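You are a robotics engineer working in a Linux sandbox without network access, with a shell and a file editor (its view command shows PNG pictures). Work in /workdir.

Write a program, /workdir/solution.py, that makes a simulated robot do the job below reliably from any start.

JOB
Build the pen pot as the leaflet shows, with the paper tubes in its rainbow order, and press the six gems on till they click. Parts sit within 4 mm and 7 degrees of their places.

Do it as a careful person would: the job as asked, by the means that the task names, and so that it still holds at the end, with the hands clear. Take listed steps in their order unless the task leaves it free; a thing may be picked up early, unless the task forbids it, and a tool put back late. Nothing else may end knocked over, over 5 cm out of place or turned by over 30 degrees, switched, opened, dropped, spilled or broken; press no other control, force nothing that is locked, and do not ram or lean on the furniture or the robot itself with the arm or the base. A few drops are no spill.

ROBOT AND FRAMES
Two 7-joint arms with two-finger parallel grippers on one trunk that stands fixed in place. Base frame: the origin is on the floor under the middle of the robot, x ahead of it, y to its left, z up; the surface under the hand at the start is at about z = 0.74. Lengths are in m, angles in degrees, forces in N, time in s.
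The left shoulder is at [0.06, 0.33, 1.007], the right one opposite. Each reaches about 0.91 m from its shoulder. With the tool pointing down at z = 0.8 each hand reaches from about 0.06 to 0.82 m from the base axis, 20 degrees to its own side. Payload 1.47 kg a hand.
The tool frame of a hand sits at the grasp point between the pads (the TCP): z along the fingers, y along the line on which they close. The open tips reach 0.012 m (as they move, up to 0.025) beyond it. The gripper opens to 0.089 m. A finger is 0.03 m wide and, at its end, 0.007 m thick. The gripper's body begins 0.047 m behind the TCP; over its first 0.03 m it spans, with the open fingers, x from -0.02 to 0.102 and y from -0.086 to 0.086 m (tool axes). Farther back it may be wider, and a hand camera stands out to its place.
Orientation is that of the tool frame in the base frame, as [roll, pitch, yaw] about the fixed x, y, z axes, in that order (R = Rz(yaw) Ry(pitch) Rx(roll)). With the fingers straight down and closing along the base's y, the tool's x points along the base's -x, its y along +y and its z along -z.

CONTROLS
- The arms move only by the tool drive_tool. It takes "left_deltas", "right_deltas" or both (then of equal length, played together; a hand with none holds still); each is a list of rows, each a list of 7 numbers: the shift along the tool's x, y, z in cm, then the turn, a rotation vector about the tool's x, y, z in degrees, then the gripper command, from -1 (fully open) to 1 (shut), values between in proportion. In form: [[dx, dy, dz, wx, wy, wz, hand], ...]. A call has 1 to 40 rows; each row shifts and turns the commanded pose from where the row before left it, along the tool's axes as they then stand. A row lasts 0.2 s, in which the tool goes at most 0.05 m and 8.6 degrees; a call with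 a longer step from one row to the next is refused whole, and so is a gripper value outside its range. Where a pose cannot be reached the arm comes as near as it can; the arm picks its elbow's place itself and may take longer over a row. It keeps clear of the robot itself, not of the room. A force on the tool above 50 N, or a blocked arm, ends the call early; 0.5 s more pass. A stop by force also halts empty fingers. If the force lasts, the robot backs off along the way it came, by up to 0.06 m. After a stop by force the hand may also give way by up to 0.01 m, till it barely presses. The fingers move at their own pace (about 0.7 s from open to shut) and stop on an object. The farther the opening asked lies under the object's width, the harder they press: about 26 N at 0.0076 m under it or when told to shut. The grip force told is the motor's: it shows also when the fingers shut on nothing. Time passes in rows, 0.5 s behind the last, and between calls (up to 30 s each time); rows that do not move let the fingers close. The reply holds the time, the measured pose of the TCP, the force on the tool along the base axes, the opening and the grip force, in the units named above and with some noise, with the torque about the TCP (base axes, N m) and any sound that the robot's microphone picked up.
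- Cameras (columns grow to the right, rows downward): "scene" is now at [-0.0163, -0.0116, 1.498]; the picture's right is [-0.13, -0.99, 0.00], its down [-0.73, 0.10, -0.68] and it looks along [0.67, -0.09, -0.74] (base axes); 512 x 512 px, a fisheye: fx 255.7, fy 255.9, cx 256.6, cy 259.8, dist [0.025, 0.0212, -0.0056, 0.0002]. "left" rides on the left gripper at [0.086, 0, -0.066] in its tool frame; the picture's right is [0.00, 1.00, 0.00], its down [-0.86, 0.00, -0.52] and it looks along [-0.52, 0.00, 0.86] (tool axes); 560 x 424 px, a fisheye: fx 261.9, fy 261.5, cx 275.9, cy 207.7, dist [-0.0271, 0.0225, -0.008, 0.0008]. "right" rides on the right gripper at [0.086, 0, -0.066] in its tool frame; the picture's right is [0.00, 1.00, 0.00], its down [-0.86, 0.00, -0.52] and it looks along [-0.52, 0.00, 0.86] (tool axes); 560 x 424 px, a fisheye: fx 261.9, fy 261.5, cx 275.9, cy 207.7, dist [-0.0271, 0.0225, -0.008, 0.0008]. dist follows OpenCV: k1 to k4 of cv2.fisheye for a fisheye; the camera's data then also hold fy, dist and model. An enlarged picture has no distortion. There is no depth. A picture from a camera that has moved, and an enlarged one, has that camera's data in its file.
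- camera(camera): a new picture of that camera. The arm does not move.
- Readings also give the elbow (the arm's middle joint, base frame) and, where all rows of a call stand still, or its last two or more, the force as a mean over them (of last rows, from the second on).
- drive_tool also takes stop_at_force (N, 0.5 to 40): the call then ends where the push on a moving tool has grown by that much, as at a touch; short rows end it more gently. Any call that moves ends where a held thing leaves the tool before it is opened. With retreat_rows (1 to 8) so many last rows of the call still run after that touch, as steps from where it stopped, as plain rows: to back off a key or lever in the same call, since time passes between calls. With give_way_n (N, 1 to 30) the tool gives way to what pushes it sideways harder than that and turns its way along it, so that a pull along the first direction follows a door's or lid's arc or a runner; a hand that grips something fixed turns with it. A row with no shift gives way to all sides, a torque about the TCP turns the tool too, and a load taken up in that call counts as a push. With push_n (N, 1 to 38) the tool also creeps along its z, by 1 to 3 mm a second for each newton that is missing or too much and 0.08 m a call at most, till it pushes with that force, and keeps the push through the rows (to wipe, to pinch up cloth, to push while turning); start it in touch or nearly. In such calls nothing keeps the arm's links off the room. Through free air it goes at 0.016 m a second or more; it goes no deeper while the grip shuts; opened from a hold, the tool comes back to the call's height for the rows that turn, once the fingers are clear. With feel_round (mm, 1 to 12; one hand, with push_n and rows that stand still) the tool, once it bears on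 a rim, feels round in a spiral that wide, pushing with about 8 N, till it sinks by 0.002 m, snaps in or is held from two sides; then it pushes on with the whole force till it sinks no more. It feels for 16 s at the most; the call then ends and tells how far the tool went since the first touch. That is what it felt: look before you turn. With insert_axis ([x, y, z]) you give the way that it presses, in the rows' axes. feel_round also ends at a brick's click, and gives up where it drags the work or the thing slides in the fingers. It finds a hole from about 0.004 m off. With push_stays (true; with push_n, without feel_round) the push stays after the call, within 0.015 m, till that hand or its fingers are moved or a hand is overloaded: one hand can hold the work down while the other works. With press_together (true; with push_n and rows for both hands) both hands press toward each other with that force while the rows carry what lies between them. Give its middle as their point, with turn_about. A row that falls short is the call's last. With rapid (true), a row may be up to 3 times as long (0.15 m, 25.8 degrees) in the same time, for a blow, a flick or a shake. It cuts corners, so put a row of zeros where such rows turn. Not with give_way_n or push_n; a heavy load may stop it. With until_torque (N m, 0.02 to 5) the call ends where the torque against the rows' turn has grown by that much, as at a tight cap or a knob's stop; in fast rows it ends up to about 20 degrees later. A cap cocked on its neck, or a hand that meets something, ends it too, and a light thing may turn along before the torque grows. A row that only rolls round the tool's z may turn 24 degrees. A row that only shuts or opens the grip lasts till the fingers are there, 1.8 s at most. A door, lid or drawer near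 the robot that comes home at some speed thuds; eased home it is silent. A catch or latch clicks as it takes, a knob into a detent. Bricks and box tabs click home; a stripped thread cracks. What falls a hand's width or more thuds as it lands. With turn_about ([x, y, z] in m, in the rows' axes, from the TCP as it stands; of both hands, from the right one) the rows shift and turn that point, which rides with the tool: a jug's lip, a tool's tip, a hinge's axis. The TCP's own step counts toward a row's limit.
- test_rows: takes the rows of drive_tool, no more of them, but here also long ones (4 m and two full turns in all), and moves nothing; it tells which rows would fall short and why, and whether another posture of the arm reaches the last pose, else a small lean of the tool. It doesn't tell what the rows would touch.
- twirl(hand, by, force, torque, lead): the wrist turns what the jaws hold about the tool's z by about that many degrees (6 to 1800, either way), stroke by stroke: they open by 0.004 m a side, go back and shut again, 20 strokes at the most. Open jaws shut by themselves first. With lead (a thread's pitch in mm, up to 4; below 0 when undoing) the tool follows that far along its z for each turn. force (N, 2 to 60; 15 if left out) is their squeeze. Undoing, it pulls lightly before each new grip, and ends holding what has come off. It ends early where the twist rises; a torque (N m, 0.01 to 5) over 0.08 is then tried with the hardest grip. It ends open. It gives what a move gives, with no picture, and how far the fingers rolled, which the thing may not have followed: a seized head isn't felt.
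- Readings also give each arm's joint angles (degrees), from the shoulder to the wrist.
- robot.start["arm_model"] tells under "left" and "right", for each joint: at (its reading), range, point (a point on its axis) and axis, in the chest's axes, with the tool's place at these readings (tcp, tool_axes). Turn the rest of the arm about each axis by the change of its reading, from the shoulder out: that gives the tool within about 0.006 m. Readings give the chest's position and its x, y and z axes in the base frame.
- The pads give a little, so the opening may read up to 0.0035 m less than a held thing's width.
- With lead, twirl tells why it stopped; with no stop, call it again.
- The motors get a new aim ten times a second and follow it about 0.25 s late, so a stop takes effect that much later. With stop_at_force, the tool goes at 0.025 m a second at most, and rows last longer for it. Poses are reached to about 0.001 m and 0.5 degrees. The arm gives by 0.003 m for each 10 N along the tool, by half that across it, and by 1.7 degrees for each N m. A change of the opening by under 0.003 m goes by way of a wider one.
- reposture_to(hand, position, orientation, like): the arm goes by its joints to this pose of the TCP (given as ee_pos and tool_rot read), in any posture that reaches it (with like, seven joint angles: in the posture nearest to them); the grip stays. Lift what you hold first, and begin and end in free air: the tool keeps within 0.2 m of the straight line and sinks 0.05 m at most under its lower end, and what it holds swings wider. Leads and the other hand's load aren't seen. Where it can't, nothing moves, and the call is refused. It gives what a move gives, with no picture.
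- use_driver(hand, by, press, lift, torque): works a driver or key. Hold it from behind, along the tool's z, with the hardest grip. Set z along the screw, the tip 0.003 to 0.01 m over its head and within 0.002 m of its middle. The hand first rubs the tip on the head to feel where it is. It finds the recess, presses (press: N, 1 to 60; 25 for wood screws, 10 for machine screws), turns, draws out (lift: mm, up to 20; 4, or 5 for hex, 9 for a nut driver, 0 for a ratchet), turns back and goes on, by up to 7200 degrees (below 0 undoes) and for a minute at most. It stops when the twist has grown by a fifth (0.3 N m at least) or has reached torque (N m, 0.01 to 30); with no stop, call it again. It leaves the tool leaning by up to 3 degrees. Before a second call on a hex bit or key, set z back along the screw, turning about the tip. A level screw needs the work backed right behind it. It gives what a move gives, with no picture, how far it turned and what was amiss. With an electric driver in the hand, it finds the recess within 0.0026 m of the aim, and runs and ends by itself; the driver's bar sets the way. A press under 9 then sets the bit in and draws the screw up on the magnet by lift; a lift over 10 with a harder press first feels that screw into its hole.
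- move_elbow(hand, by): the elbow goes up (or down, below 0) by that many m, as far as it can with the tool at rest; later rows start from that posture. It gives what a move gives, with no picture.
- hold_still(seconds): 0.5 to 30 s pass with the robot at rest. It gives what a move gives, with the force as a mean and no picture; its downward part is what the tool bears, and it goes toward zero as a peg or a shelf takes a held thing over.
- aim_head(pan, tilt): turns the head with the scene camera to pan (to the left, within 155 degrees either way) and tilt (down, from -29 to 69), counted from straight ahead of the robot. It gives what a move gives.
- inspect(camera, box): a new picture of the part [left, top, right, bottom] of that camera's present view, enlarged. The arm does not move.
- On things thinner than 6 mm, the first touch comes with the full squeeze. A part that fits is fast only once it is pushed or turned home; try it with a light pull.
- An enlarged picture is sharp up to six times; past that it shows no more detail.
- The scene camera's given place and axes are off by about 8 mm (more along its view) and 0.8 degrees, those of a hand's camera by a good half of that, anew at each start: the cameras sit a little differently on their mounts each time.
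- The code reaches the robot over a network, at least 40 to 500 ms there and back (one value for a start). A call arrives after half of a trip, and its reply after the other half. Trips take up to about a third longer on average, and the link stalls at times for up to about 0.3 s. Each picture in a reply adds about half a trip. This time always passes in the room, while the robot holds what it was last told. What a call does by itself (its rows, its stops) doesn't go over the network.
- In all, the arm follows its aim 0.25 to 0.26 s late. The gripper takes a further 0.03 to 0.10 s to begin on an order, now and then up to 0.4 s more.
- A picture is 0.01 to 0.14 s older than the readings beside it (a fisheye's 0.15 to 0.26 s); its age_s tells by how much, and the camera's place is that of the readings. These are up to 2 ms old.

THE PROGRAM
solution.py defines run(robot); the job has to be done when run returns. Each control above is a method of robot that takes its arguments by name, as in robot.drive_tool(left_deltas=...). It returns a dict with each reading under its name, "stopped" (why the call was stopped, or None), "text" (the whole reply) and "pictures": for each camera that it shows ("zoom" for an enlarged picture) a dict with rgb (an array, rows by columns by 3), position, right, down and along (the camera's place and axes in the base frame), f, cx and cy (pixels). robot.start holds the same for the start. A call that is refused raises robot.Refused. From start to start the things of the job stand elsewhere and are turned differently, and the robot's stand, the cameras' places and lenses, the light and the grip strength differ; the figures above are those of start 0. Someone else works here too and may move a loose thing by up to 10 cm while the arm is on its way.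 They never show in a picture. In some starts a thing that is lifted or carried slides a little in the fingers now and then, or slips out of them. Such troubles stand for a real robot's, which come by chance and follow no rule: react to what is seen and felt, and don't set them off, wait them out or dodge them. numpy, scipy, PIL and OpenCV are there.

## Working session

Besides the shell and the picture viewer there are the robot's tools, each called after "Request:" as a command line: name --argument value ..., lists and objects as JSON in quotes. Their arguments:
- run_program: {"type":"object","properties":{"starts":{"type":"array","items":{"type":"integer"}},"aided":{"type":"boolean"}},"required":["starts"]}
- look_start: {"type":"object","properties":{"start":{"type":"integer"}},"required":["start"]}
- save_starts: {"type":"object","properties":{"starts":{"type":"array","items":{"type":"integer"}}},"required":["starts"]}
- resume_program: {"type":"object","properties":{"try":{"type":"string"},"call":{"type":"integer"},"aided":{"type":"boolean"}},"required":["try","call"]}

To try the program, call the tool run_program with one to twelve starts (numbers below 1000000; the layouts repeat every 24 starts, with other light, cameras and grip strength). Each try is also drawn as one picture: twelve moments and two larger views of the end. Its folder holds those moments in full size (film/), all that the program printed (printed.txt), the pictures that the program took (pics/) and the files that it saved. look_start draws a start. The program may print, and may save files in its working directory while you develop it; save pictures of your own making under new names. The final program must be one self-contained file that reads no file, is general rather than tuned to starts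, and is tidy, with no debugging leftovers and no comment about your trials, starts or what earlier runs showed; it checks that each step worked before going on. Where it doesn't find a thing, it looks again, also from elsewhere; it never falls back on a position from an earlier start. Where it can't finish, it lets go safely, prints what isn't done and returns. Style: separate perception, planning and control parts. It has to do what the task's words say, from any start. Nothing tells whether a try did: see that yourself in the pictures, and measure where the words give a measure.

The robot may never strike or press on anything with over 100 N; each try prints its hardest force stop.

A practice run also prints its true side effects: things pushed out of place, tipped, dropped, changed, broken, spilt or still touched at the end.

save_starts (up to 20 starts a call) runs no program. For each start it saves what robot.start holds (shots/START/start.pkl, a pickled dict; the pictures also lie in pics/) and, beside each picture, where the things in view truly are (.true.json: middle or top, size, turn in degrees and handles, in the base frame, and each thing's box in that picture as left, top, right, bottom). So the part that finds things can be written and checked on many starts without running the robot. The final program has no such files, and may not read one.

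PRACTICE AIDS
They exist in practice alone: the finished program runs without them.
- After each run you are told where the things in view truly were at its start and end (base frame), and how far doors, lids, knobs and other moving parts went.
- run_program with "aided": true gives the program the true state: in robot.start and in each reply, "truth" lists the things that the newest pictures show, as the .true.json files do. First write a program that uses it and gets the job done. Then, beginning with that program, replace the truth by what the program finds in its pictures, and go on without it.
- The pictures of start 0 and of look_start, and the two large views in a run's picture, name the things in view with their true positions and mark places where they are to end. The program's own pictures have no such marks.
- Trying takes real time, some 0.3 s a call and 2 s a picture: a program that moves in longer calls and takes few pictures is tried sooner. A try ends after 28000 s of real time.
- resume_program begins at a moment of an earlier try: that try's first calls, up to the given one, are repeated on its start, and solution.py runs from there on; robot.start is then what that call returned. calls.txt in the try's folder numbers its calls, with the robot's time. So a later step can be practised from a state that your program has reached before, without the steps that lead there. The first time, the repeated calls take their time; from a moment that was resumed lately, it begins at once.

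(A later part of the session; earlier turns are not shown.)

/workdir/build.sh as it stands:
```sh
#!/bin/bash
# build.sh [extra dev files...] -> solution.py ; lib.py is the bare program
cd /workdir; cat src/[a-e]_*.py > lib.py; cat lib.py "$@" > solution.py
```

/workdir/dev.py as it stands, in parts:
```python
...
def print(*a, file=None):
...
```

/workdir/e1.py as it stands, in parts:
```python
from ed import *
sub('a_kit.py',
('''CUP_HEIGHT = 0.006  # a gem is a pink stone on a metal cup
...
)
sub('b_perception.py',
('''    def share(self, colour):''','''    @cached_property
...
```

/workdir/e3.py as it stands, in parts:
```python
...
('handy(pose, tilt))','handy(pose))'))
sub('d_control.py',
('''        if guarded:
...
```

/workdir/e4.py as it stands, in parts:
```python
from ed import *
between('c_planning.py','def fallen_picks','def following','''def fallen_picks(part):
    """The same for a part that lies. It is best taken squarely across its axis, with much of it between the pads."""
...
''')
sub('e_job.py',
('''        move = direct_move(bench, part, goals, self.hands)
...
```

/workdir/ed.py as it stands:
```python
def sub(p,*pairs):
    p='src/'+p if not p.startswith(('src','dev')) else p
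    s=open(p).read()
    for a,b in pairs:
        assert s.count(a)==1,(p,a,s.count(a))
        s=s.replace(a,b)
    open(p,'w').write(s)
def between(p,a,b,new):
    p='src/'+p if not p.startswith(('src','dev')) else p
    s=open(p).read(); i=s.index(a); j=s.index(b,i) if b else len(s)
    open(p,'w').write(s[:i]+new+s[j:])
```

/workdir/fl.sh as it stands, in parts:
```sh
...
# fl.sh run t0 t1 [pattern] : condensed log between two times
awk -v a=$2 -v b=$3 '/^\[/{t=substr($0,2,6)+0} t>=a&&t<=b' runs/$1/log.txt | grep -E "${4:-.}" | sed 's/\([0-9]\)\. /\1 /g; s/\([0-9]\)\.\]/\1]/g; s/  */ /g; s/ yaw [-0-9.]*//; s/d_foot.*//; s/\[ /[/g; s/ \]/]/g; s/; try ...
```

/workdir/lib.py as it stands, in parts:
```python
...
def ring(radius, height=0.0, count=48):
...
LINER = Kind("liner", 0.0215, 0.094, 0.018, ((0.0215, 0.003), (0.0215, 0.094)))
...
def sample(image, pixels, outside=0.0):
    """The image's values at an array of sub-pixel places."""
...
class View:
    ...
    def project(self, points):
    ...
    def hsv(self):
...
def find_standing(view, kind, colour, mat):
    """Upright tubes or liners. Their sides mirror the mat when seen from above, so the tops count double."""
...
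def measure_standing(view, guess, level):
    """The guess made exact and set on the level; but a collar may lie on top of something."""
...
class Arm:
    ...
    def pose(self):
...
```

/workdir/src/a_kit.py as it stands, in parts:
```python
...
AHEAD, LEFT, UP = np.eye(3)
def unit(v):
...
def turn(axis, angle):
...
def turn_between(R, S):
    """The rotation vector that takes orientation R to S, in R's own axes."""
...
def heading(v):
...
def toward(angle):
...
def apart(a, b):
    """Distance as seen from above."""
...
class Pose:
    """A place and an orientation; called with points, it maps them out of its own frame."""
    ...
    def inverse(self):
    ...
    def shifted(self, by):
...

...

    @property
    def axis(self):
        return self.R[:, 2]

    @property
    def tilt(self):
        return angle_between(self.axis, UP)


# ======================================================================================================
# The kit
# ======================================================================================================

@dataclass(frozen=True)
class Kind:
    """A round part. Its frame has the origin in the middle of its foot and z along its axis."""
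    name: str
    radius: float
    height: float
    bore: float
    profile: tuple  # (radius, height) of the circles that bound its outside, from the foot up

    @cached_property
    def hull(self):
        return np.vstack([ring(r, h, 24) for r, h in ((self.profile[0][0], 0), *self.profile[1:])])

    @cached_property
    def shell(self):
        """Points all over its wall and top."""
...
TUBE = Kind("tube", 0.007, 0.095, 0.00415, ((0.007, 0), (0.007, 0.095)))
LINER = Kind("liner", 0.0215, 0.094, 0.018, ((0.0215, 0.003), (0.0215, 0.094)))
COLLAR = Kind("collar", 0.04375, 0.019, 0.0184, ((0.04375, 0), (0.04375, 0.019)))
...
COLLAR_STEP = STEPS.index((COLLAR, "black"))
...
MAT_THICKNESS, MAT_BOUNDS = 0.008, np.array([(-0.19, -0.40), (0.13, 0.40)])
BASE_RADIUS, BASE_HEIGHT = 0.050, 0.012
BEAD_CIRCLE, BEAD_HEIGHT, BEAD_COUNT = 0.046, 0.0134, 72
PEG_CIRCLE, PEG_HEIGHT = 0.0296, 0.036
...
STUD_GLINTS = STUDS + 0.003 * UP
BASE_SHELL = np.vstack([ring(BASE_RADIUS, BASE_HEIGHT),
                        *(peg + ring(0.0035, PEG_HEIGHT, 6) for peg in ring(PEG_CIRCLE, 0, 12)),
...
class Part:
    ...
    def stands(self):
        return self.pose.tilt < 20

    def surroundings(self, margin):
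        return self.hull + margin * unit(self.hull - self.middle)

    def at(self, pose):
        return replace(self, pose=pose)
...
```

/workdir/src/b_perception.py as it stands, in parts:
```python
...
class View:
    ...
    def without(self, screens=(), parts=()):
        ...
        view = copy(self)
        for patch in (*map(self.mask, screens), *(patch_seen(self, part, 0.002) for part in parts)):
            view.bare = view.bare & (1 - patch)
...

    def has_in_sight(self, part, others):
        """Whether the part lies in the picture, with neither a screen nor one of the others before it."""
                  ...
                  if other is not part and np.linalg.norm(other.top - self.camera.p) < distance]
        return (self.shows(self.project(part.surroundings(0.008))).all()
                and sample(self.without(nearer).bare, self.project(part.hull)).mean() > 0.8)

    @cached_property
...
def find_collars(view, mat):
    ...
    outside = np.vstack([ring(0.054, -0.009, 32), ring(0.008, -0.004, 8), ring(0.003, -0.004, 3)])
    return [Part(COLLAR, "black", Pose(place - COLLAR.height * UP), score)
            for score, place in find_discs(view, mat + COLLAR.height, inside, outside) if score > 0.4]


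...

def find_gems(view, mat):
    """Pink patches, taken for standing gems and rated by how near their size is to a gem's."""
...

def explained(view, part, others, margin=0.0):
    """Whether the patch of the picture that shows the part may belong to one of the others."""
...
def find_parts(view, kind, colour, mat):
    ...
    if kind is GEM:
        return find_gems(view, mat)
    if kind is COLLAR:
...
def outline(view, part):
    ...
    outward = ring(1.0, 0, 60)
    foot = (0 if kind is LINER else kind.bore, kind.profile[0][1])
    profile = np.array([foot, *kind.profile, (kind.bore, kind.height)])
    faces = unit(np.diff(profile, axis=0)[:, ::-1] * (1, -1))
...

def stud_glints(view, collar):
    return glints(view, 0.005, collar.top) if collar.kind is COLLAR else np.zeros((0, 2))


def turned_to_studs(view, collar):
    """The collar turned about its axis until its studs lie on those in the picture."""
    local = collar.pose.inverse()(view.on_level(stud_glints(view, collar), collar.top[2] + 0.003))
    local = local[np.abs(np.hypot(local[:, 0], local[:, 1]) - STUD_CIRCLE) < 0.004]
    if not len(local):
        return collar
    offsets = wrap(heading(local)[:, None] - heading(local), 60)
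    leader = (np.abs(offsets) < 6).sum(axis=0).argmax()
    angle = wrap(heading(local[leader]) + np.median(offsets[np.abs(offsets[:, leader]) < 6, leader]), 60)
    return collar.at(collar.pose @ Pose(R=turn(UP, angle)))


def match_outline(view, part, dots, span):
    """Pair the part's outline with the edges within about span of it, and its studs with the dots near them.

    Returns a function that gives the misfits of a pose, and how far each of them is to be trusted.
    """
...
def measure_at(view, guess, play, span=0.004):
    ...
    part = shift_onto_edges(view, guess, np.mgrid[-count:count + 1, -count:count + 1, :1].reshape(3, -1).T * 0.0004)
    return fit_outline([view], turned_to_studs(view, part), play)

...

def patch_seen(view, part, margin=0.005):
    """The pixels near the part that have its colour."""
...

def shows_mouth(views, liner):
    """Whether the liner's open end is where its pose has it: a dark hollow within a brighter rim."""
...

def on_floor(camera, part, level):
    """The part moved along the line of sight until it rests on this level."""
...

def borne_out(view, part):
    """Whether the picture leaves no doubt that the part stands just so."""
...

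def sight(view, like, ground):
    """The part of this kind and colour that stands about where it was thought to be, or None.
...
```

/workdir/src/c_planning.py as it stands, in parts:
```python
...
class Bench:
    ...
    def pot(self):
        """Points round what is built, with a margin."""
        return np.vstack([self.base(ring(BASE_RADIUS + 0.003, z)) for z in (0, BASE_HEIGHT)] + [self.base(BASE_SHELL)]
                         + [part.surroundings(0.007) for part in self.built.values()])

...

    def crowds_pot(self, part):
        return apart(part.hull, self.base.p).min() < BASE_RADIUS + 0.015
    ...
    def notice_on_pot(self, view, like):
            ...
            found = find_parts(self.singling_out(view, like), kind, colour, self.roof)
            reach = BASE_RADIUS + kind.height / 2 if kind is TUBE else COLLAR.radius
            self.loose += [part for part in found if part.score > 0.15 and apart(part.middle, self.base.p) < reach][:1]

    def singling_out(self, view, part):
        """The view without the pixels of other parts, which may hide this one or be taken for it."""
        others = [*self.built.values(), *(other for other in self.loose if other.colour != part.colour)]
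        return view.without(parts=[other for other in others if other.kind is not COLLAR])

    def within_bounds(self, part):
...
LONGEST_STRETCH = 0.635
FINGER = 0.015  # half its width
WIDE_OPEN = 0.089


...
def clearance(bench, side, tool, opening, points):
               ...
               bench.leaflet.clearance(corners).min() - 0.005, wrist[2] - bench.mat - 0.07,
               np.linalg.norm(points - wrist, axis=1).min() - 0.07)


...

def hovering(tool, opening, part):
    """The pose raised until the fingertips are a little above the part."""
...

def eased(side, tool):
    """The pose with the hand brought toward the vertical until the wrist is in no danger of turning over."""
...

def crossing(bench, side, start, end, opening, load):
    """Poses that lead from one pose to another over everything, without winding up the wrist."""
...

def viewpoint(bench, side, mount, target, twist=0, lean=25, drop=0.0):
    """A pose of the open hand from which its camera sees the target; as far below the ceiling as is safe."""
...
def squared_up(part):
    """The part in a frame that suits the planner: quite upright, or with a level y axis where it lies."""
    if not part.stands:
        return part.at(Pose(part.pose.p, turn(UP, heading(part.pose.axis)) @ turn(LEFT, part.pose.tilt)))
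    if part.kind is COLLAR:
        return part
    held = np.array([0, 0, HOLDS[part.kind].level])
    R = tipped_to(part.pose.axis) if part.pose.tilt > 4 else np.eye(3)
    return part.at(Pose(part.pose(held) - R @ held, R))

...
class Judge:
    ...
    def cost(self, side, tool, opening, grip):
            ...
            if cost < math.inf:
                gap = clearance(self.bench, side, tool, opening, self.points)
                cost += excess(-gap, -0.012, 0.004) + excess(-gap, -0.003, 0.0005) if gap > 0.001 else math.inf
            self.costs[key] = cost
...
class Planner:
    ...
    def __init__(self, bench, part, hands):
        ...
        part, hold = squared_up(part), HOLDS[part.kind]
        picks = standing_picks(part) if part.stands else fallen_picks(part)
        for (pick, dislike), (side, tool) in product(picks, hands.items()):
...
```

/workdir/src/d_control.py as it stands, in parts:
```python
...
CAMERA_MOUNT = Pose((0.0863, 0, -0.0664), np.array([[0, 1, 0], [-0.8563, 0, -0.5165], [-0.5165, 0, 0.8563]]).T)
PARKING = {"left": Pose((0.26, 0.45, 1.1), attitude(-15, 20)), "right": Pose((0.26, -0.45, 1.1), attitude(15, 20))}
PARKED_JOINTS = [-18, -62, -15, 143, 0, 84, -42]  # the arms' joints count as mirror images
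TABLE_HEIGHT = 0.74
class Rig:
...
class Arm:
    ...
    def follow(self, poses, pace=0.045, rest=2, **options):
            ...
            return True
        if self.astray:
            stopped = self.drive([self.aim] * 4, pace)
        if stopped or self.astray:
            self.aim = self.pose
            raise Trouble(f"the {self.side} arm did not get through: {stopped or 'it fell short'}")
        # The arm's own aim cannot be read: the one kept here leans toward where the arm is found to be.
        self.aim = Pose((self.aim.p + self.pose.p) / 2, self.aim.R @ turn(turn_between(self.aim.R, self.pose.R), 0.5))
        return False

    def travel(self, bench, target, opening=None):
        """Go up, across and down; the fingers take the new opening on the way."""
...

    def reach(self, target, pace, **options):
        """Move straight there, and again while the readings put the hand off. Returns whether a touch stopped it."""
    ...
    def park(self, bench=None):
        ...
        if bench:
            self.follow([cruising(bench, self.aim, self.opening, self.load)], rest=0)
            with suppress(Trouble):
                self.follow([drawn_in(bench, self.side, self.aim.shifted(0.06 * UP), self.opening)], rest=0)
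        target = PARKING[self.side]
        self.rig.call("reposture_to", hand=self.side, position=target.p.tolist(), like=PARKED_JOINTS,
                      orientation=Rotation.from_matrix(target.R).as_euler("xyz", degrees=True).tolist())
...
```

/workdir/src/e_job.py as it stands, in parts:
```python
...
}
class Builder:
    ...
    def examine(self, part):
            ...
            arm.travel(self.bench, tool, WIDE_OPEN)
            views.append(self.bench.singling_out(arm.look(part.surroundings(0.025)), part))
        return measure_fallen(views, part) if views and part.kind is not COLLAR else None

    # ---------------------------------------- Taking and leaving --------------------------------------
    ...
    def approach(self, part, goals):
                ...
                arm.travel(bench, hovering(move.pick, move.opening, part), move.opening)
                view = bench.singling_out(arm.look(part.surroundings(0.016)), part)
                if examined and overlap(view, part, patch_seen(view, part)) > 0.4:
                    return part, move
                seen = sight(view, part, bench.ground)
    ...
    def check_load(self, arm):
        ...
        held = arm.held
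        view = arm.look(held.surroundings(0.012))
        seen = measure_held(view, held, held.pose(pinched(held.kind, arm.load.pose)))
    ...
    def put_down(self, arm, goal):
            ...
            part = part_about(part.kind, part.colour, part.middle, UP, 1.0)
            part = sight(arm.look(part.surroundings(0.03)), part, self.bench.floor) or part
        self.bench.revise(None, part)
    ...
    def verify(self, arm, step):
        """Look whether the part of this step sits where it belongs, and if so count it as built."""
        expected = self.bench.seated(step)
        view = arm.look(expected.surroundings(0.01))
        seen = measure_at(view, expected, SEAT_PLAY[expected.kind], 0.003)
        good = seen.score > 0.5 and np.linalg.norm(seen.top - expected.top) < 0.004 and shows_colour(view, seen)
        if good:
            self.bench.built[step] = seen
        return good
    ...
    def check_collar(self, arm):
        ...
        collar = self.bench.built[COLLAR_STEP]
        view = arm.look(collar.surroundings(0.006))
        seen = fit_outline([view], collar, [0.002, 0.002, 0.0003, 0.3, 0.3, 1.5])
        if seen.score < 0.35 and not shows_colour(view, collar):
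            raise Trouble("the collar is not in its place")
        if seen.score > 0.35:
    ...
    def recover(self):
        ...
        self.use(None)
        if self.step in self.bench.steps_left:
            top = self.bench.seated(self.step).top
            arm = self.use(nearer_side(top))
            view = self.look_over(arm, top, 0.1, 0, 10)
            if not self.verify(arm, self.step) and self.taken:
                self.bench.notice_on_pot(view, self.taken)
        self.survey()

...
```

```bash
cd /workdir && cat runs/02[023]_*/log.txt | grep -o "heard: [^']*" | sort | uniq -c; for r in runs/02[023]_*; do echo -n "$(basename $r): snaps $(grep -c 'heard.*snap' $r/log.txt) | "; done; echo; grep -h "measure_fallen" runs/02[0-3]_*/log.txt | sed -E 's/.*measure_fallen( x[0-9])? //; s/foot.*tilt/tilt/; s/yaw [-0-9.]* //; s/d_top.*//' | awk '{printf "%s | ", $0}' | fold -w 220; cat > z7.py <<'E'
from y8 import *
for r in sorted(glob.glob('runs/02[023]_*')):
    V=load(r[5:]); out=[]
    for i,d in enumerate(V):
        l=(parts_of(d,'got') or parts_of(d,'like') or [None])[0]
        if d['tag'] in('sight','measure_at') and l.kind is LINER:
            v=view_of(d)
            if not parts_of(d,'got'):
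                g=[p for p in find_standing(v,LINER,'brown',l.lowest)]
                if not g: continue
                l=measure_standing(v,g[0],l.lowest)
            h,rim=(sample(v.hsv[2],v.project(l.pose(ring(q,.094)))) for q in(.014,.0198))
            out.append(f"{i}{d['tag'][0]}{'' if parts_of(d,'got') else '?'}:{np.percentile(h,30)/np.median(rim):.2f}/{np.median(h/rim):.2f}/{np.percentile(h/rim,70):.2f}")
    print(r[5:],*out)
E
python z7.py
```

```text
     67 heard: snap
     20 heard: thud
020_start0: snaps 0 | 020_start10: snaps 3 | 020_start11: snaps 3 | 020_start2: snaps 4 | 020_start4: snaps 5 | 020_start6: snaps 6 | 020_start8: snaps 4 | 020_start9: snaps 6 | 022_start0: snaps 6 | 022_start11: snaps 6 | 022_start2: snaps 6 | 022_start4: snaps 6 | 023_start1: snaps 6 | 023_start3: snaps 6 | 023_start7: snaps 0 | 023_start8: snaps 0 | 
gem tilt 131.3 sc 0.88  | None  | gem tilt 89.5 sc 0.85  | purple tube tilt 90.2 sc 0.95  | gem tilt 39.8 sc 0.88  | None  | red tube tilt 18.2 sc 0.27  | red tube tilt 17.2 sc 0.21  | red tube tilt 17.9 sc 0.25  | red t
ube tilt 11.6 sc 0.33  | red tube tilt 18.4 sc 0.24  | red tube tilt 75.7 sc 0.94  | green tube tilt 89.8 sc 0.96  | red tube tilt 20.7 sc 0.33  | red tube tilt 37.0 sc 0.11  | red tube tilt 22.4 sc 0.30  | red tube tilt
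 49.3 sc 0.18  | red tube tilt 89.4 sc 0.89  | red tube tilt 89.9 sc 0.90  | red tube tilt 89.9 sc 0.91  | red tube tilt 89.9 sc 0.86  | green tube tilt 89.8 sc 0.84  | liner tilt 89.8 sc 0.66  | liner tilt 89.7 sc 0.74 
 | liner tilt 179.7 sc 0.82  | liner tilt 90.6 sc 0.67  | liner tilt 179.9 sc 0.78  | liner tilt 90.2 sc 0.70  | liner tilt 179.8 sc 0.78  | liner tilt 90.0 sc 0.65  | liner tilt 0.2 sc 0.69  | gem tilt 1.4 sc 0.81  | No
ne  | None  | gem tilt 108.1 sc 0.39  | purple tube tilt 70.1 sc 0.95  | liner tilt 89.4 sc 0.58  | 020_start0
020_start10 65s:0.21/0.28/0.39 67m:0.14/0.29/0.36
020_start11 65s:0.22/0.25/0.36 67m:0.23/0.24/0.33
020_start2 61s:0.30/0.30/0.44 62m:0.43/0.61/0.77 65s:0.40/0.39/0.48 67m:0.28/0.34/0.42
020_start4 66s:0.19/0.28/0.43 68m:0.21/0.25/0.37
020_start6 67s:0.31/0.37/0.45 69m:0.32/0.41/0.46
020_start8 62s:0.30/0.33/0.42 64m:0.25/0.34/0.38
020_start9 65s:0.26/0.33/0.45 67m:0.29/0.30/0.39
022_start0 62s:0.26/0.29/0.35 64m:0.29/0.33/0.38
022_start11 67s:0.18/0.24/0.30 69m:0.23/0.31/0.33
022_start2 62s:0.30/0.31/0.42 64m:0.24/0.26/0.39
022_start4 86s:0.23/0.33/0.43 88m:0.27/0.31/0.37
023_start1 69s:0.26/0.30/0.39 71m:0.16/0.22/0.34
023_start3 178s:0.24/0.35/0.43 180m:0.16/0.23/0.33
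023_start7 78s:0.21/0.26/0.36 79m:0.41/0.60/0.63 87s?:0.90/0.97/1.12 93s?:1.61/1.60/1.72 95s?:1.03/1.20/1.37 107s?:0.58/0.78/0.83 121s?:0.66/0.82/0.88 126m:0.49/0.68/0.75 134s?:1.04/1.15/1.20 136s?:0.83/0.90/1.02 141m:3.42/3.52/5.12 142m:2.49/2.52/3.16
023_start8 79s:0.34/0.38/0.46 80m:0.52/0.77/0.86 87s:0.26/0.27/0.33 89s:0.34/0.37/0.43 91m:0.17/0.35/0.43
```

```bash
cd /workdir && cp -r src src_023 && python - <<'E'
from ed import *
sub('a_kit.py',
("""        return np.vstack([ring(r, h, 24) for r, h in ((self.profile[0][0], 0), *self.profile[1:])])
""","""        return np.vstack([ring(r, h, 24) for r, h in self.profile])
"""),
("((0.0215, 0.003), (0.0215, 0.094))","((0.0175, 0), (0.0215, 0.006), (0.0215, 0.094))"),
("""        return self.pose.tilt < 20

    def surroundings(self, margin):
        return self.hull + margin * unit(self.hull - self.middle)
""","""        return self.pose.tilt < 20

    def surroundings(self, margin):
        hull = self.kind.hull
        return self.pose(hull + margin * (unit(hull * (1, 1, 0)) + UP * (2 * hull[:, 2:] / self.kind.height - 1)))
"""),
("BASE_RADIUS, BASE_HEIGHT = 0.050, 0.012\n","WALL = -0.62  # the table stands against a wall, this far to the side of the base\nBASE_RADIUS, BASE_HEIGHT = 0.050, 0.012\n"),
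)
sub('b_perception.py',
("""    def has_in_sight(self, part, others):""",'''    def hides(self, part, share):
        """Whether more than this share of the part is screened off."""
        return sample(self.bare, self.project(part.hull)).mean() < 1 - share

    def has_in_sight(self, part, others):'''),
("""        return (self.shows(self.project(part.surroundings(0.008))).all()
                and sample(self.without(nearer).bare, self.project(part.hull)).mean() > 0.8)
""","""        return self.shows(self.project(part.surroundings(0.006))).all() and not self.without(nearer).hides(part, 0.2)
"""),
("patch_seen(self, part, 0.002)","patch_seen(self, part, 0.0015)"),
("""    return [Part(COLLAR, "black", Pose(place - COLLAR.height * UP), score)
            for score, place in find_discs(view, mat + COLLAR.height, inside, outside) if score > 0.4]
""","""    level = [Part(COLLAR, "black", Pose(place - COLLAR.height * UP), score)
             for score, place in find_discs(view, mat + COLLAR.height, inside, outside) if score > 0.4]
    return level + [replace(part, score=0.3 * part.score) for part in find_patches(view, COLLAR, "black", mat, 0.2)]
"""),
("        return find_gems(view, mat)","        return find_patches(view, kind, colour, mat, 0.04)"),
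("""    foot = (0 if kind is LINER else kind.bore, kind.profile[0][1])
    profile = np.array([foot, *kind.profile, (kind.bore, kind.height)])""","""    profile = np.array([(0 if kind is LINER else kind.bore, 0), *kind.profile, (kind.bore, kind.height)])"""),
("def patch_seen(view, part, margin=0.005):","def patch_seen(view, part, margin=0.004):"),
)
between('b_perception.py','def find_gems','def explained','''def find_patches(view, kind, colour, mat, least):
    """Patches of the colour, taken for standing parts and rated by how near their size is to such a part's."""
    _, _, stats, centres = cv2.connectedComponentsWithStats((view.share(colour) > 0.5).astype(np.uint8))
    parts, height = [], 0.64 * kind.height
    for area, centre in zip(stats[1:, cv2.CC_STAT_AREA], centres[1:]):
        place = view.on_level(centre, mat + height)
        size = area / (2.7 * (kind.radius * view.scale(place)) ** 2)
        if least < size < 4:
            parts.append(Part(kind, colour, Pose(place - height * UP), min(size, 1.0)))
    return sorted(parts, key=lambda part: -part.score)


''')
between('b_perception.py','def stud_glints','def match_outline','''def stud_glints(view, collar):
    return glints(view, 0.005, collar.top) if collar.kind is COLLAR else np.zeros((0, 2))


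def stud_votes(view, collar, dots):
    """How many of the collar's studs lie on the dots, less the two that must show at least if its top is in view."""
    if collar.kind is not COLLAR or unit(view.camera.p - collar.top) @ collar.pose.axis < 0.15:
        return 0.0
    misses = apart(view.project(collar.pose(STUD_GLINTS))[:, None], dots).min(axis=1, initial=1000)
    return np.exp(-(misses / (0.003 * view.scale(collar.top))) ** 2).sum() - 2


def turned_to_studs(views, collar):
    """The collar turned about its axis until its studs lie on those in the pictures."""
    dots = [stud_glints(view, collar) for view in views]
    trials = [collar.at(collar.pose @ Pose(R=turn(UP, angle))) for angle in sorted(range(-30, 30), key=abs)]
    return max(trials, key=lambda trial: sum(stud_votes(view, trial, its) for view, its in zip(views, dots)))


''')
sub('b_perception.py',("turned_to_studs(view, part), play)","turned_to_studs([view], part), play)"))
between('b_perception.py','def shows_mouth','def on_floor','''def main_patch(view, like):
    """The larger patches of the part's colour, as far round it as it would reach if it had fallen over."""
    patch = patch_seen(view, like, 0.02 + 0.7 * like.kind.height).astype(np.uint8)
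    _, labels, stats, _ = cv2.connectedComponentsWithStats(patch)
    areas = stats[1:, cv2.CC_STAT_AREA]
    return np.isin(labels, 1 + np.flatnonzero(areas > areas.max(initial=0) / 4))


def measure_fallen(views, like):
    """The part that lies near this one in any attitude, from views from several sides; None if there is none."""
    kind, parts, patches = like.kind, [like], [main_patch(view, like) for view in views]
    for margin, spread in ((0.015, 0), (0.006, 0.1), (0.003, 0.04)):
        axes = [(part, unit(part.pose(way) - part.pose.p)) for part in parts for way in (UP, *ring(spread, 1, 8))]
        trials = [part_about(kind, like.colour, part.middle, axis)
                  for part, axis in (axes if spread else product(parts, ALL_WAYS))]
        parts = sorted((onto_patches(views, patches, trial) for trial in trials), key=lambda part: -part.score)[:4]
        patches = [patch_seen(view, parts[0], margin) for view in views]
    if kind in (LINER, COLLAR):  # only the edges tell the chamfered end, and only the studs the top
        parts = parts[:2] + [onto_patches(views, patches, part.end_for_end()) for part in parts[:2]]
    fits = [fit_outline(views, turned_to_studs(views, part), [0.003] * 3 + [5] * 3) for part in parts]
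    part = max(fits, key=lambda fit: fit.score + sum(stud_votes(v, fit, stud_glints(v, fit)) for v in views) / 20)
    if part.score < 0.5 or parts[0].score < 0.35:
        return None
    return part.end_for_end() if kind is TUBE and part.pose.tilt > 90 else part


''')
between('b_perception.py','def borne_out','def sight','''def right_way_up(view, part):
    """Whether a liner shows its mouth, a dark hollow within a brighter rim, and a collar its studs."""
    if part.kind is LINER:
        hollow, rim = (sample(view.hsv[2], view.project(part.pose(ring(r, LINER.height)))) for r in (0.014, 0.0198))
        return np.percentile(hollow, 30) < 0.52 * np.median(rim)
    return stud_votes(view, part, stud_glints(view, part)) >= 0


def borne_out(view, part):
    """Whether the picture leaves no doubt that the part stands just so."""
    if part.kind is GEM and overlap(view, part, patch_seen(view, part)) < 0.8:
        return False
    return part.score > (0.55 if part.kind is COLLAR else 0.6) and right_way_up(view, part)


''')
E
./build.sh; python y8.py; cat > z8.py <<'E'
from y8 import *
ims=[]
for r in sys.argv[1:]:
    V=load(r); i=0; B=bench_of(r)
    while i<len(V):
        d=V[i]; j=i+1
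        if d['tag']=='measure_fallen':
            while j<len(V) and V[j]['tag']==d['tag'] and V[j]['n']==d['n']: j+=1
            vs=[view_of(e) for e in V[i:j]]; l=parts_of(d,'like')[0]; g=(parts_of(d,'got') or [None])[0]
            t=time.process_time(); n=measure_fallen(vs,l)
            s=lambda p:p and f'{p.middle*1000} tilt {p.pose.tilt:.0f} hd {heading(p.pose.axis):.0f} sc {p.score:.2f}'
            print(r,i,l,s(g),'->',s(n),f'{time.process_time()-t:.1f}s')
        i=j
E
python z8.py 023_start7 023_start3 023_start8 023_start1 022_start4 022_start11 022_start0
```

```text
020_start0 9
020_start10 19
020_start11
   21
   89 gem: (array([381.3,  36.8, 742.2]), np.float64(0.75)) -> None
   90 gem: (array([381.3,  36.1, 742.1]), np.float64(0.85)) -> None
020_start2 21
020_start4
   29
   100 gem: (array([ 491.7, -285.3,  742.5]), np.float64(0.7)) -> None
   104 gem: (array([ 491.6, -285.5,  742.4]), np.float64(0.69)) -> None
   108 gem: (array([ 500.6, -284.8,  750.4]), np.float64(0.69)) -> None
   112 gem: (array([ 500.2, -285. ,  750.3]), np.float64(0.68)) -> None
   116 gem: (array([ 500.2, -284.9,  750.3]), np.float64(0.65)) -> None
   120 gem: (array([ 500.3, -285. ,  750.4]), np.float64(0.71)) -> None
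   124 gem: (array([ 491.4, -285.5,  742.3]), np.float64(0.68)) -> None
   128 gem: (array([ 500.2, -284.8,  750.4]), np.float64(0.68)) -> None
020_start6 23
020_start8 21
020_start9 23
022_start0 20
022_start11 26
022_start2 20
022_start4
   29
   48 purple tube: (array([714.6,  33.9, 842.9]), np.float64(0.54)) -> (array([713.3,  32.4, 854.9]), np.float64(0.83))
   49 purple tube: (array([710.9,  36.1, 843. ]), np.float64(0.45)) -> (array([712.8,  32.6, 855. ]), np.float64(0.81))Traceback (most recent call last):
  File "/workdir/z8.py", line 10, in <module>
    t=time.process_time(); n=measure_fallen(vs,l)
                             ~~~~~~~~~~~~~~^^^^^^
  File "/workdir/lib.py", line 841, in measure_fallen
    parts = sorted((onto_patches(views, patches, trial) for trial in trials), key=lambda part: -part.score)[:4]
            ~~~~~~^^^^^^^^^^^^^^^^^^^^^^^^^^^^^^^^^^^^^^^^^^^^^^^^^^^^^^^^^^^^^^^^^^^^^^^^^^^^^^^^^^^^^^^^^
  File "/workdir/lib.py", line 841, in <genexpr>
    parts = sorted((onto_patches(views, patches, trial) for trial in trials), key=lambda part: -part.score)[:4]
                    ~~~~~~~~~~~~^^^^^^^^^^^^^^^^^^^^^^^
  File "/workdir/lib.py", line 813, in onto_patches
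    targets = [centroid(patch) for patch in patches]
               ~~~~~~~~^^^^^^^
  File "/workdir/lib.py", line 804, in centroid
    moments = cv2.moments(patch, True)
cv2.error: OpenCV(4.12.0) :-1: error: (-5:Bad argument) in function 'moments'
> Overload resolution failed:
>  - array data type = bool is not supported
>  - Expected Ptr<cv::UMat> for argument 'array'
```

```bash
cd /workdir && python - <<'E'
from ed import *
sub('b_perception.py',("    return np.isin(labels, 1 + np.flatnonzero(areas > areas.max(initial=0) / 4))","    return patch & np.isin(labels, 1 + np.flatnonzero(areas > areas.max(initial=0) / 4))"))
E
./build.sh; python z8.py 023_start7 023_start3 023_start8 023_start1 022_start4 022_start11 022_start0
```

```text
023_start7 82 liner [500.1  37.6 769.4] tilt 90 hd -66 sc 0.66 -> [500.1  37.7 769.3] tilt 90 hd 114 sc 0.80 3.4s
023_start7 88 liner [464.4 147.7 769.4] tilt 90 hd -75 sc 0.74 -> [465.1 144.9 769.3] tilt 90 hd 105 sc 0.84 3.4s
023_start7 96 liner [465.7 145.5 792. ] tilt 180 hd 102 sc 0.82 -> [465.7 145.5 794.5] tilt 180 hd 68 sc 0.78 3.6s
023_start7 101 liner [464.  140.9 769.3] tilt 91 hd -90 sc 0.67 -> [464.1 141.2 769.4] tilt 90 hd 90 sc 0.78 3.6s
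023_start7 108 liner [464.7 144.8 792.3] tilt 180 hd 115 sc 0.78 -> [464.7 144.8 794.8] tilt 180 hd 13 sc 0.72 3.7s
023_start7 114 liner [467.  147.2 768.3] tilt 90 hd 45 sc 0.70 -> [467.  147.2 768.4] tilt 90 hd -135 sc 0.86 4.1s
023_start7 122 liner [464.3 145.3 791.9] tilt 180 hd 82 sc 0.78 -> [464.4 145.2 794.6] tilt 180 hd 18 sc 0.78 3.9s
023_start7 129 liner [471.4 150.2 769.4] tilt 90 hd 39 sc 0.65 -> [471.2 150.1 769.2] tilt 90 hd -141 sc 0.82 2.8s
023_start7 137 liner [ 425.8 -305.9  791.8] tilt 0 hd -59 sc 0.69 -> [ 425.8 -305.8  794.5] tilt 180 hd 71 sc 0.76 2.4s
023_start7 162 gem [490.4 -27.  754.8] tilt 1 hd 137 sc 0.81 -> None 3.4s
023_start7 189 gem None -> None 3.0s
023_start7 196 gem None -> None 3.2s
023_start7 203 gem [540.9 -36.9 841.9] tilt 108 hd 130 sc 0.39 -> None 3.4s
023_start3 18 red tube [719.4   1.9 770.5] tilt 18 hd 156 sc 0.27 -> [738.1  -6.4 771.8] tilt 68 hd 156 sc 0.81 4.2s
023_start3 25 red tube [764.2 -18.5 749.1] tilt 17 hd 137 sc 0.21 -> [738.3  -6.2 771.8] tilt 68 hd 156 sc 0.89 4.4s
023_start3 36 red tube [710.3 -45.  758. ] tilt 18 hd -74 sc 0.25 -> [712.6 -58.5 766.9] tilt 69 hd 96 sc 0.62 3.2s
023_start3 43 red tube [716.6 -79.8 770.5] tilt 12 hd 54 sc 0.33 -> [715.8 -64.  775.5] tilt 57 hd 91 sc 0.69 3.3s
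023_start3 50 red tube [710.  -44.8 757.7] tilt 18 hd -74 sc 0.24 -> [712.3 -57.2 766.6] tilt 75 hd 96 sc 0.90 3.7s
023_start3 56 red tube [712.3 -57.1 766.1] tilt 76 hd 96 sc 0.94 -> [723.2 -50.6 754.4] tilt 90 hd 160 sc 0.84 4.1s
023_start3 82 green tube [792.2  68.3 754.2] tilt 90 hd -20 sc 0.96 -> [792.2  68.3 754.2] tilt 90 hd -20 sc 0.96 3.7s
023_start3 100 red tube [708.9 -42.1 740. ] tilt 21 hd -163 sc 0.33 -> None 3.5s
023_start3 104 red tube [704.2 -40.9 735.7] tilt 37 hd 172 sc 0.11 -> [723.1 -50.8 754.4] tilt 90 hd -20 sc 0.94 2.2s
023_start3 110 red tube [710.9 -43.  741.6] tilt 22 hd -166 sc 0.30 -> None 3.5s
023_start3 114 red tube [710.1 -40.9 730.2] tilt 49 hd 173 sc 0.18 -> [722.9 -50.5 753.7] tilt 90 hd 160 sc 0.94 2.0s
023_start3 119 red tube [724.2 -57.4 754.4] tilt 89 hd -38 sc 0.89 -> [724.2 -57.4 754.5] tilt 89 hd -38 sc 0.87 3.5s
023_start3 129 red tube [724.2 -57.5 754. ] tilt 90 hd -38 sc 0.90 -> [724.2 -57.5 754. ] tilt 90 hd -38 sc 0.89 3.9s
023_start3 134 red tube [617.4 -54.6 754.3] tilt 90 hd 89 sc 0.91 -> [617.4 -54.6 754.3] tilt 90 hd 89 sc 0.91 3.0s
023_start3 141 red tube [616.4 -54.6 754.2] tilt 90 hd -75 sc 0.86 -> [616.4 -54.7 754.2] tilt 90 hd -75 sc 0.86 3.2s
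023_start3 156 green tube [ 577.5 -153.9  754.5] tilt 90 hd 91 sc 0.84 -> [ 577.5 -153.9  754.5] tilt 90 hd 91 sc 0.83 3.5s
023_start8 69 purple tube [443.4   6.5 770.7] tilt 70 hd -144 sc 0.95 -> [443.4   6.5 770.7] tilt 70 hd -144 sc 0.95 4.3s
023_start8 83 liner [535.2 216.  767.5] tilt 89 hd 40 sc 0.58 -> [535.  215.7 768.1] tilt 90 hd 40 sc 0.78 3.6s
023_start1 97 gem None -> None 3.7s
022_start4 76 purple tube [ 662.4 -323.1  754.8] tilt 90 hd 58 sc 0.95 -> [ 662.4 -323.1  754.8] tilt 90 hd -122 sc 0.95 3.4s
022_start4 120 gem [ 496.9 -284.9  749.3] tilt 40 hd 179 sc 0.88 -> [ 496.9 -284.9  749.3] tilt 40 hd 179 sc 0.87 3.7s
022_start11 96 gem [377.8  33.7 747. ] tilt 131 hd 33 sc 0.88 -> [377.8  33.7 747. ] tilt 131 hd 33 sc 0.88 4.1s
022_start11 107 gem None -> None 4.0s
022_start11 114 gem [454.3 -43.9 755.5] tilt 90 hd -55 sc 0.85 -> [454.3 -43.9 755.5] tilt 90 hd -55 sc 0.85 3.6s
```

```bash
cd /workdir && python - <<'E'
from ed import *
sub('b_perception.py',("patch_seen(view, like, 0.02 + 0.7 * like.kind.height)","patch_seen(view, like, 0.8 * (like.kind.radius + like.kind.height))"))
sub('c_planning.py',
("+ [part.surroundings(0.007) for part in self.built.values()])","+ [part.surroundings(0.005) for part in self.built.values()])"),
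('''        others = [*self.built.values(), *(other for other in self.loose if other.colour != part.colour)]
        return view.without(parts=[other for other in others if other.kind is not COLLAR])
''','''        loose = [other for other in self.loose if other.colour != part.colour or other.score > 0.7]
        others = [other for other in (*self.built.values(), *loose) if other is not part]
        screens = [other.hull for other in others if other.kind is COLLAR and other.lowest > part.middle[2]]
        screens += [self.base(Part(BASE, "", Pose()).surroundings(0.002))] * (part.kind is COLLAR)
        return view.without(screens, [other for other in others if other.kind is not COLLAR])
'''.replace('self.base(Part(BASE, "", Pose()).surroundings(0.002))','self.base(BASE_DISC)')),
("""        return np.vstack([self.base(ring(BASE_RADIUS + 0.003, z)) for z in (0, BASE_HEIGHT)] + [self.base(BASE_SHELL)]
                         + [part.surroundings(0.005) for part in self.built.values()])""",
"""        parts = [part.surroundings(0.005) for part in self.built.values()]
        return np.vstack([self.base(BASE_DISC), self.base(BASE_SHELL), *parts])"""),
("""            reach = BASE_RADIUS + kind.height / 2 if kind is TUBE else COLLAR.radius
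            self.loose += [part for part in found if part.score > 0.15 and apart(part.middle, self.base.p) < reach][:1]
""","""            reach = COLLAR.radius if kind is GEM else BASE_RADIUS + kind.height / 2 + kind.radius
            self.loose += [part for part in found if part.score > 0.1 and apart(part.middle, self.base.p) < reach][:1]
"""),
("""    def crowds_pot(self, part):""",'''    def off_wall(self, points):
        return points[..., 1] - self.base.p[1] - WALL

    def bears(self, part):
        """Whether the part can lie so without reaching into the floor."""
        return (part.hull[:, 2] - self.floor(part.hull, -0.004)).min() > -0.004

    def crowds_pot(self, part):'''),
("FINGER = 0.015  # half its width\n","FINGER = 0.015  # half its width\nARM_ROOM = 0.16  # kept between the wrist and the wall; the elbow needs it too\n"),
("""               np.linalg.norm(points - wrist, axis=1).min() - 0.07)
""","""               np.linalg.norm(points - wrist, axis=1).min() - 0.07,
               bench.off_wall(corners).min() - 0.01, bench.off_wall(wrist) - ARM_ROOM + 0.01)
"""),
("""                gap = clearance(self.bench, side, tool, opening, self.points)
""","""                gap = min(clearance(self.bench, side, pose, opening, self.points)
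                          for pose in (tool, *way_up(self.bench, tool, opening)[:-1]))
"""),
("""    if not part.stands:
        return part.at(Pose(part.pose.p, turn(UP, heading(part.pose.axis)) @ turn(LEFT, part.pose.tilt)))
    if part.kind is COLLAR:
        return part
""","""    if part.kind is COLLAR:
        return part
    if not part.stands:
        return part.at(Pose(part.pose.p, turn(UP, heading(part.pose.axis)) @ turn(LEFT, part.pose.tilt)))
"""),
("        picks = standing_picks(part) if part.stands else fallen_picks(part)","        picks = standing_picks(part) if taken_by_top(part) else fallen_picks(part)"),
)
between('c_planning.py','def hovering','def eased','''def way_up(bench, tool, opening, load=None):
    """Poses that lead from this one to cruising height; from under the collar's rim they first lead outward."""
    top, lowest = cruising(bench, tool, opening, load), lowest_of(tool, opening)
    if (COLLAR_STEP not in bench.built or lowest > bench.mat + COLLAR_SEAT
            or gap_between(hand_boxes(opening), tool.inverse()(bench.base(UNDER_COLLAR))) > 0.01):
        return [top]
    low, outward = tool.shifted(max(bench.mat + 0.035 - lowest, 0) * UP), 0.02 * toward(heading(tool.p - bench.base.p))
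    return [low, low.shifted(outward), top.shifted(outward)]


def taken_by_top(part):
    return part.stands or part.kind is COLLAR


def hovering(tool, opening, part):
    """The pose drawn back, upward or along the part, until the fingertips are a little short of it."""
    way = part.pose.axis if taken_by_top(part) else UP
    return tool.shifted(((part.hull @ way).max() + 0.022 - (tool(hand_corners(opening)[:2]) @ way).min()) * way)


def drawn_in(bench, side, tool, opening):
    """The pose brought off the wall, and back toward the shoulder until it is within reach and clear of the leaflet."""
    room = min(bench.off_wall(wrist_of(side, tool)) - ARM_ROOM, bench.off_wall(tool(hand_corners(opening))).min() - 0.02)
    tool = tool.shifted(max(-room, 0) * LEFT)
    back = 0.005 * toward(heading(SHOULDERS[side] - tool.p))
    for _ in range(60):
        if (stretch_of(side, tool) < LONGEST_STRETCH
                and bench.leaflet.clearance(tool(hand_corners(opening))).min() > 0.008):
            break
        tool = tool.shifted(back)
    return tool


''')
between('c_planning.py','def crossing','def viewpoint','''def bypass(bench, start, end):
    """The corners of a way that leads round the pot and not across it: what falls in is hard to get out."""
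    share = np.clip(((bench.base.p - start) @ (end - start)) / (apart(start, end) ** 2 + 1e-9), 0, 1)
    nearest = start + share * (end - start)
    miss = 0.075 - apart(nearest, bench.base.p)
    return [start, *[nearest + miss * toward(heading(nearest - bench.base.p))] * bool(0 < share < 1 and miss > 0), end]


def crossing(bench, side, start, end, opening, load):
    """Poses that lead from one pose to another over everything, without winding up the wrist."""
    bearings = [twist_of(side, pose) + heading(pose.p - SHOULDERS[side]) for pose in (start, end)]
    first, last = (turn(UP, -bearing) @ pose.R for bearing, pose in zip(bearings, (start, end)))
    leaning = turn_between(first, last)
    angle = math.hypot(bearings[1] - bearings[0], np.linalg.norm(leaning))
    corners = np.array(bypass(bench, start.p, end.p) if load and load.kind in (TUBE, GEM) else (start.p, end.p))
    marks = np.r_[0, np.cumsum(np.linalg.norm(np.diff(corners, axis=0), axis=1) + 1e-9)]
    count = math.ceil(max(marks[-1] / 0.04, angle / 7.5))
    poses = [Pose([np.interp(s * marks[-1], marks, values) for values in corners.T],
                  turn(UP, np.interp(s, (0, 1), bearings)) @ first @ turn(leaning, s)) for s in np.arange(1, count) / count]
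    return [drawn_in(bench, side, cruising(bench, eased(side, pose), opening, load), opening) for pose in poses] + [end]


''')
sub('c_planning.py',("((bench.base.p - start) @ (end - start)) / (apart","(bench.base.p - start)[:2] @ (end - start)[:2] / (apart"))
sub('a_kit.py',("BASE_SHELL = np","BASE_DISC = np.vstack([ring(BASE_RADIUS + 0.003, z) for z in (0, BASE_HEIGHT)])\nUNDER_COLLAR = np.vstack([ring(COLLAR.radius, z, 32) for z in np.linspace(0, COLLAR_SEAT, 9)])\nBASE_SHELL = np"))
sub('d_control.py',
("""PARKING = {"left": Pose((0.26, 0.45, 1.1), attitude(-15, 20)), "right": Pose((0.26, -0.45, 1.1), attitude(15, 20))}
PARKED_JOINTS = [-18, -62, -15, 143, 0, 84, -42]""","""PARKING = {"left": Pose((0.22, 0.39, 1.1), attitude(-15, 20)), "right": Pose((0.22, -0.39, 1.1), attitude(15, 20))}
PARKED_JOINTS = [-25, -75, -7, 147, 7, 93, -42]"""),
("""        if self.astray:
            stopped = self.drive([self.aim] * 4, pace)
        if stopped or self.astray:
""","""        if self.astray:
            stopped = self.drive([self.aim] * 4, pace)
        if self.astray and np.linalg.norm(self.pose.p - self.aim.p) < 0.015:
            self.aim = self.pose
            stopped = self.drive(poses[-1:] * 3, pace)
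        if stopped or self.astray:
"""),
)
between('d_control.py','    def travel','    def reach','''    @property
    def elbow_out(self):
        """Whether the elbow has swung out to the side of the line from the shoulder to the wrist."""
        shoulder, elbow = SHOULDERS[self.side], np.array(self.rig.readings[self.side + "_elbow"])
        sideways = toward(heading(wrist_of(self.side, self.pose) - shoulder) + math.copysign(90, shoulder[1]))
        return not self.parked and (elbow - shoulder) @ sideways > 0.05

    def raise_elbow(self):
        if self.elbow_out:
            self.rig.call("move_elbow", hand=self.side, by=0.15)

    def travel(self, bench, target, opening=None):
        """Go up, across and down; the fingers take the new opening on the way."""
        widest = max(self.opening, opening or 0)
        rising, sinking = (way_up(bench, pose, widest, self.load) for pose in (self.aim, target))
        way = crossing(bench, self.side, rising[-1], sinking[-1], widest, self.load)
        if sinking[-1].p[2] > target.p[2] + 0.002:
            way += sinking[::-1] + [target]
        if rising[-1].p[2] > self.aim.p[2] + 0.002:
            if self.elbow_out or opening not in (None, self.asked):
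                self.follow(rising + rising[-1:], rest=0)
            else:
                way = rising + rising[-1:] + way
        self.raise_elbow()
        self.asked = opening or self.asked
        self.follow(way)

''')
sub('d_control.py',
("            self.follow([cruising(bench, self.aim, self.opening, self.load)], rest=0)\n","            self.follow(way_up(bench, self.aim, self.opening, self.load), rest=0)\n"),
("        target = PARKING[self.side]\n","        self.raise_elbow()\n        target = PARKING[self.side]\n"),
)
sub('e_job.py',
("""            views.append(self.bench.singling_out(arm.look(part.surroundings(0.025)), part))
        return measure_fallen(views, part) if views and part.kind is not COLLAR else None
""","""            view = arm.look(part.surroundings(0.01 + 0.6 * part.kind.height + part.kind.radius))
            views.append(self.bench.singling_out(view.without(arm.fingers), part))
        seen = views and measure_fallen(views, part)
        return seen if seen and self.bench.bears(seen) else None
"""),
("""                view = bench.singling_out(arm.look(part.surroundings(0.016)), part)
                if examined and overlap(view, part, patch_seen(view, part)) > 0.4:
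""","""                view = bench.singling_out(arm.look(part.surroundings(0.013)), part)
                if examined and (view.hides(part, 0.5) or overlap(view, part, patch_seen(view, part)) > 0.4):
"""),
("view = arm.look(held.surroundings(0.012))","view = arm.look(held.surroundings(0.009))"),
("sight(arm.look(part.surroundings(0.03)), part","sight(arm.look(part.surroundings(0.025)), part"),
("view = arm.look(collar.surroundings(0.006))","view = arm.look(collar.surroundings(0.005))"),
("""        view = arm.look(expected.surroundings(0.01))
        seen = measure_at(view, expected, SEAT_PLAY[expected.kind], 0.003)
        good = seen.score > 0.5 and np.linalg.norm(seen.top - expected.top) < 0.004 and shows_colour(view, seen)
        if good:
""","""        if expected.kind is GEM and self.rig.snaps <= len(self.bench.built) - COLLAR_STEP - 1:
            return False
        view = arm.look(expected.surroundings(0.008))
        seen = measure_at(view, expected, SEAT_PLAY[expected.kind], 0.003)
        good = (seen.score > 0.5 and np.linalg.norm(seen.top - expected.top) < 0.004
                and shows_colour(view, seen) and right_way_up(view, seen))
        if good:
"""),
('''        """Look whether the part of this step sits where it belongs, and if so count it as built."""''','''        """Look whether the part of this step sits where it belongs, and if so count it; a gem must have clicked."""'''),
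("""            raise Trouble("the collar is not in its place")""","""            self.bench.built = {step: part for step, part in self.bench.built.items() if step < COLLAR_STEP}
            raise Trouble("the collar is no longer in its place")"""),
("""        if self.step in self.bench.steps_left:
            top = self.bench.seated(self.step).top
            arm = self.use(nearer_side(top))
            view = self.look_over(arm, top, 0.1, 0, 10)
            if not self.verify(arm, self.step) and self.taken:
                self.bench.notice_on_pot(view, self.taken)
""","""        steps = [step for step in self.bench.steps_due if STEPS[step] == STEPS[self.step]]
        if steps:
            expected = self.bench.seated(steps[0])
            arm = self.use(nearer_side(expected.top))
            view = self.look_over(arm, self.bench.base((0, 0, expected.kind.height)) , 0.1, 0, 10)
            for step in steps:
                self.verify(arm, step)
            self.bench.notice_on_pot(view.without(arm.fingers), expected)
""".replace("self.bench.base((0, 0, expected.kind.height)) ,","self.bench.base(RING_HEIGHT * UP),")),
)
E
grep -n "taken" src/*.py; ./build.sh; cat test_plan.py
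```

```text
src/b_perception.py:273:    """Patches of the colour, taken for standing parts and rated by how near their size is to such a part's."""
src/b_perception.py:674:    """A part between the fingers. It is taken to sit as before, unless the picture speaks clearly against that.
src/c_planning.py:131:        """The view without the pixels of other parts, which may hide this one or be taken for it."""
src/c_planning.py:266:def taken_by_top(part):
src/c_planning.py:272:    way = part.pose.axis if taken_by_top(part) else UP
src/c_planning.py:424:    """The same for a part that lies. It is best taken squarely across its axis, with much of it between the pads."""
src/c_planning.py:535:        picks = standing_picks(part) if taken_by_top(part) else fallen_picks(part)
src/e_job.py:20:        self.step, self.taken = 0, None  # the step in hand, and its part as it lay
src/e_job.py:185:        arm.load, self.taken = part.at(gripped(arm.pose, part)), squared_up(part)
src/e_job.py:240:            for goals in resting_poses(self.bench, self.taken) if arm.load else ():
from tl import *
import json
def world(s):
    t=json.load(open(f'shots/{s}/pics/000_scene.true.json'))['things']
    tb=np.array([x['centre'] for x in t if x['name']=='paper tube']); b=np.array([tb[:,0].min()+.005,(tb[:,1].max()+tb[:,1].min())/2,.748])
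    B=Bench(Pose(b),Leaflet(Pose(b+[.175,0,-.008]),.23)); n=0
    for x in t:
        k={'paper tube':TUBE,'card liner':LINER,'stud collar':COLLAR,'press-on gem':GEM}[x['name']]
        col={LINER:'brown',COLLAR:'black',GEM:'pink'}.get(k) or RAINBOW[n//2]; n+=k is TUBE
        B.loose.append(Part(k,col,Pose([*x['centre'][:2],x['foot_top_z'][0]],turn(UP,x['yaw'])),1))
    return B
def lean(p): return np.degrees(np.arctan2(p.R[2,0],-p.R[2,2]))
def desc(side,p): return f'{side[0]}{twist_of(side,p):.0f}/{lean(p):.0f}'
def advance(B,n):
    for step in range(n):
        k,c=STEPS[step]; ps=B.known(k,c)
        if ps:
            B.revise(ps[0])
            if k is TUBE: B.pegs.append(Part(STORE_PEG,'',ps[0].pose))
        B.built[step]=B.seated(step)
def chain(B,p,step):
    out=[]; hands=dict(PARKING); B.loose.append(p); T=0
    for stage in range(5):
        goals=release_poses(B,step); t=time.time(); m=Planner(B,p,hands).next_move(goals); T=max(T,time.time()-t)
        if not m: out.append('NONE'); break
        g=gripped(m.pick,p); cost,goal=Judge(B,p.kind,p).best_goal(m.side,m.pick,g,m.goals)
        if not goal: out.append('NOGOAL'); break
        pl=goal@g.inverse(); drop=max(B.mat-lowest_of(pl,HOLDS[p.kind].loose),0)
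        out.append(f'{desc(m.side,m.pick)}>{desc(m.side,pl)[1:]} t{goal.tilt:.0f} d{drop*1000:.0f}({m.cost:.1f})')
        if m.goals is goals: break
        t=goal.tilt; t=0 if t<53 or (t>170 and p.kind is TUBE) else 90 if t<118 else 130
        ax=turn(UP,heading(goal.axis))@turn(LEFT,t)@UP; mid=p.at(goal).middle; mid[2]=B.mat+rest_height(p.kind,ax)
        q=part_about(p.kind,p.colour,mid,ax,1); B.revise(p,q); p=q
    else: out.append('LOOP')
    return out,T
if __name__=='__main__':
  mode=sys.argv[1]; rng=np.random.default_rng(int(sys.argv[3]) if len(sys.argv)>3 else 0)
  for trial in range(int(sys.argv[2])):
    s=trial%12; B=world(s)
    step={'gem':rng.integers(14,20),'edge':rng.integers(14,20),'tube':rng.integers(0,12),'liner':12,'stand':rng.integers(14,20)}[mode]; advance(B,step); k,c=STEPS[step]
    if k is not GEM:
        o=B.known(k,c)[0]; B.revise(o)
        if k is TUBE: B.pegs.append(Part(STORE_PEG,'',o.pose))
    while True:
        tilt=rng.choice([90,90,130,130,180]) if mode=='gem' else 0 if mode=='stand' else 90
        ax=turn(UP,rng.uniform(0,360))@turn(LEFT,tilt)@UP
        mid=B.base([rng.uniform(-.225,.14),rng.uniform(-.42,.42),0]) if k is not TUBE else o.pose.p+rng.uniform(0,.8)*(B.base.p-o.pose.p)+[*rng.normal(0,.04,2),0]
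        mid[2]=B.floor(mid)+rest_height(k,ax)
        if mode=='edge':
            tilt=rng.uniform(35,60); ax=turn(LEFT,-tilt)@UP; mid=B.base([-.19-.009,rng.uniform(-.38,.38),0]); mid[2]=B.mat-.008+rest_height(k,ax)
        p=part_about(k,c,mid,ax,1)
        if mode=='edge' or (np.linalg.norm(p.pose(k.shell)[:,None]-B.obstacles()[None],axis=2).min()>0.004 and apart(p.pose(k.shell),B.base.p).min()>.052 and np.ptp(B.floor(p.hull))==0 and B.leaflet.clearance(p.hull).min()>0): break
    out,T=chain(B,p,step)
    if out==['NONE'] and k is TUBE:
        B.revise(p)
        for st in range(12):
            if st!=step and st not in B.built:
                o=B.known(*STEPS[st])[0]; B.revise(o); B.pegs.append(Part(STORE_PEG,'',o.pose)); B.built[st]=B.seated(st)
        out,T=chain(B,p,step); out=['later']+out
    print(s,step,(mid-B.base.p)[:2]*1000,f't{tilt:.0f} h{heading(ax):.0f}',' | '.join(out),f'{T:.1f}s',flush=True)
```

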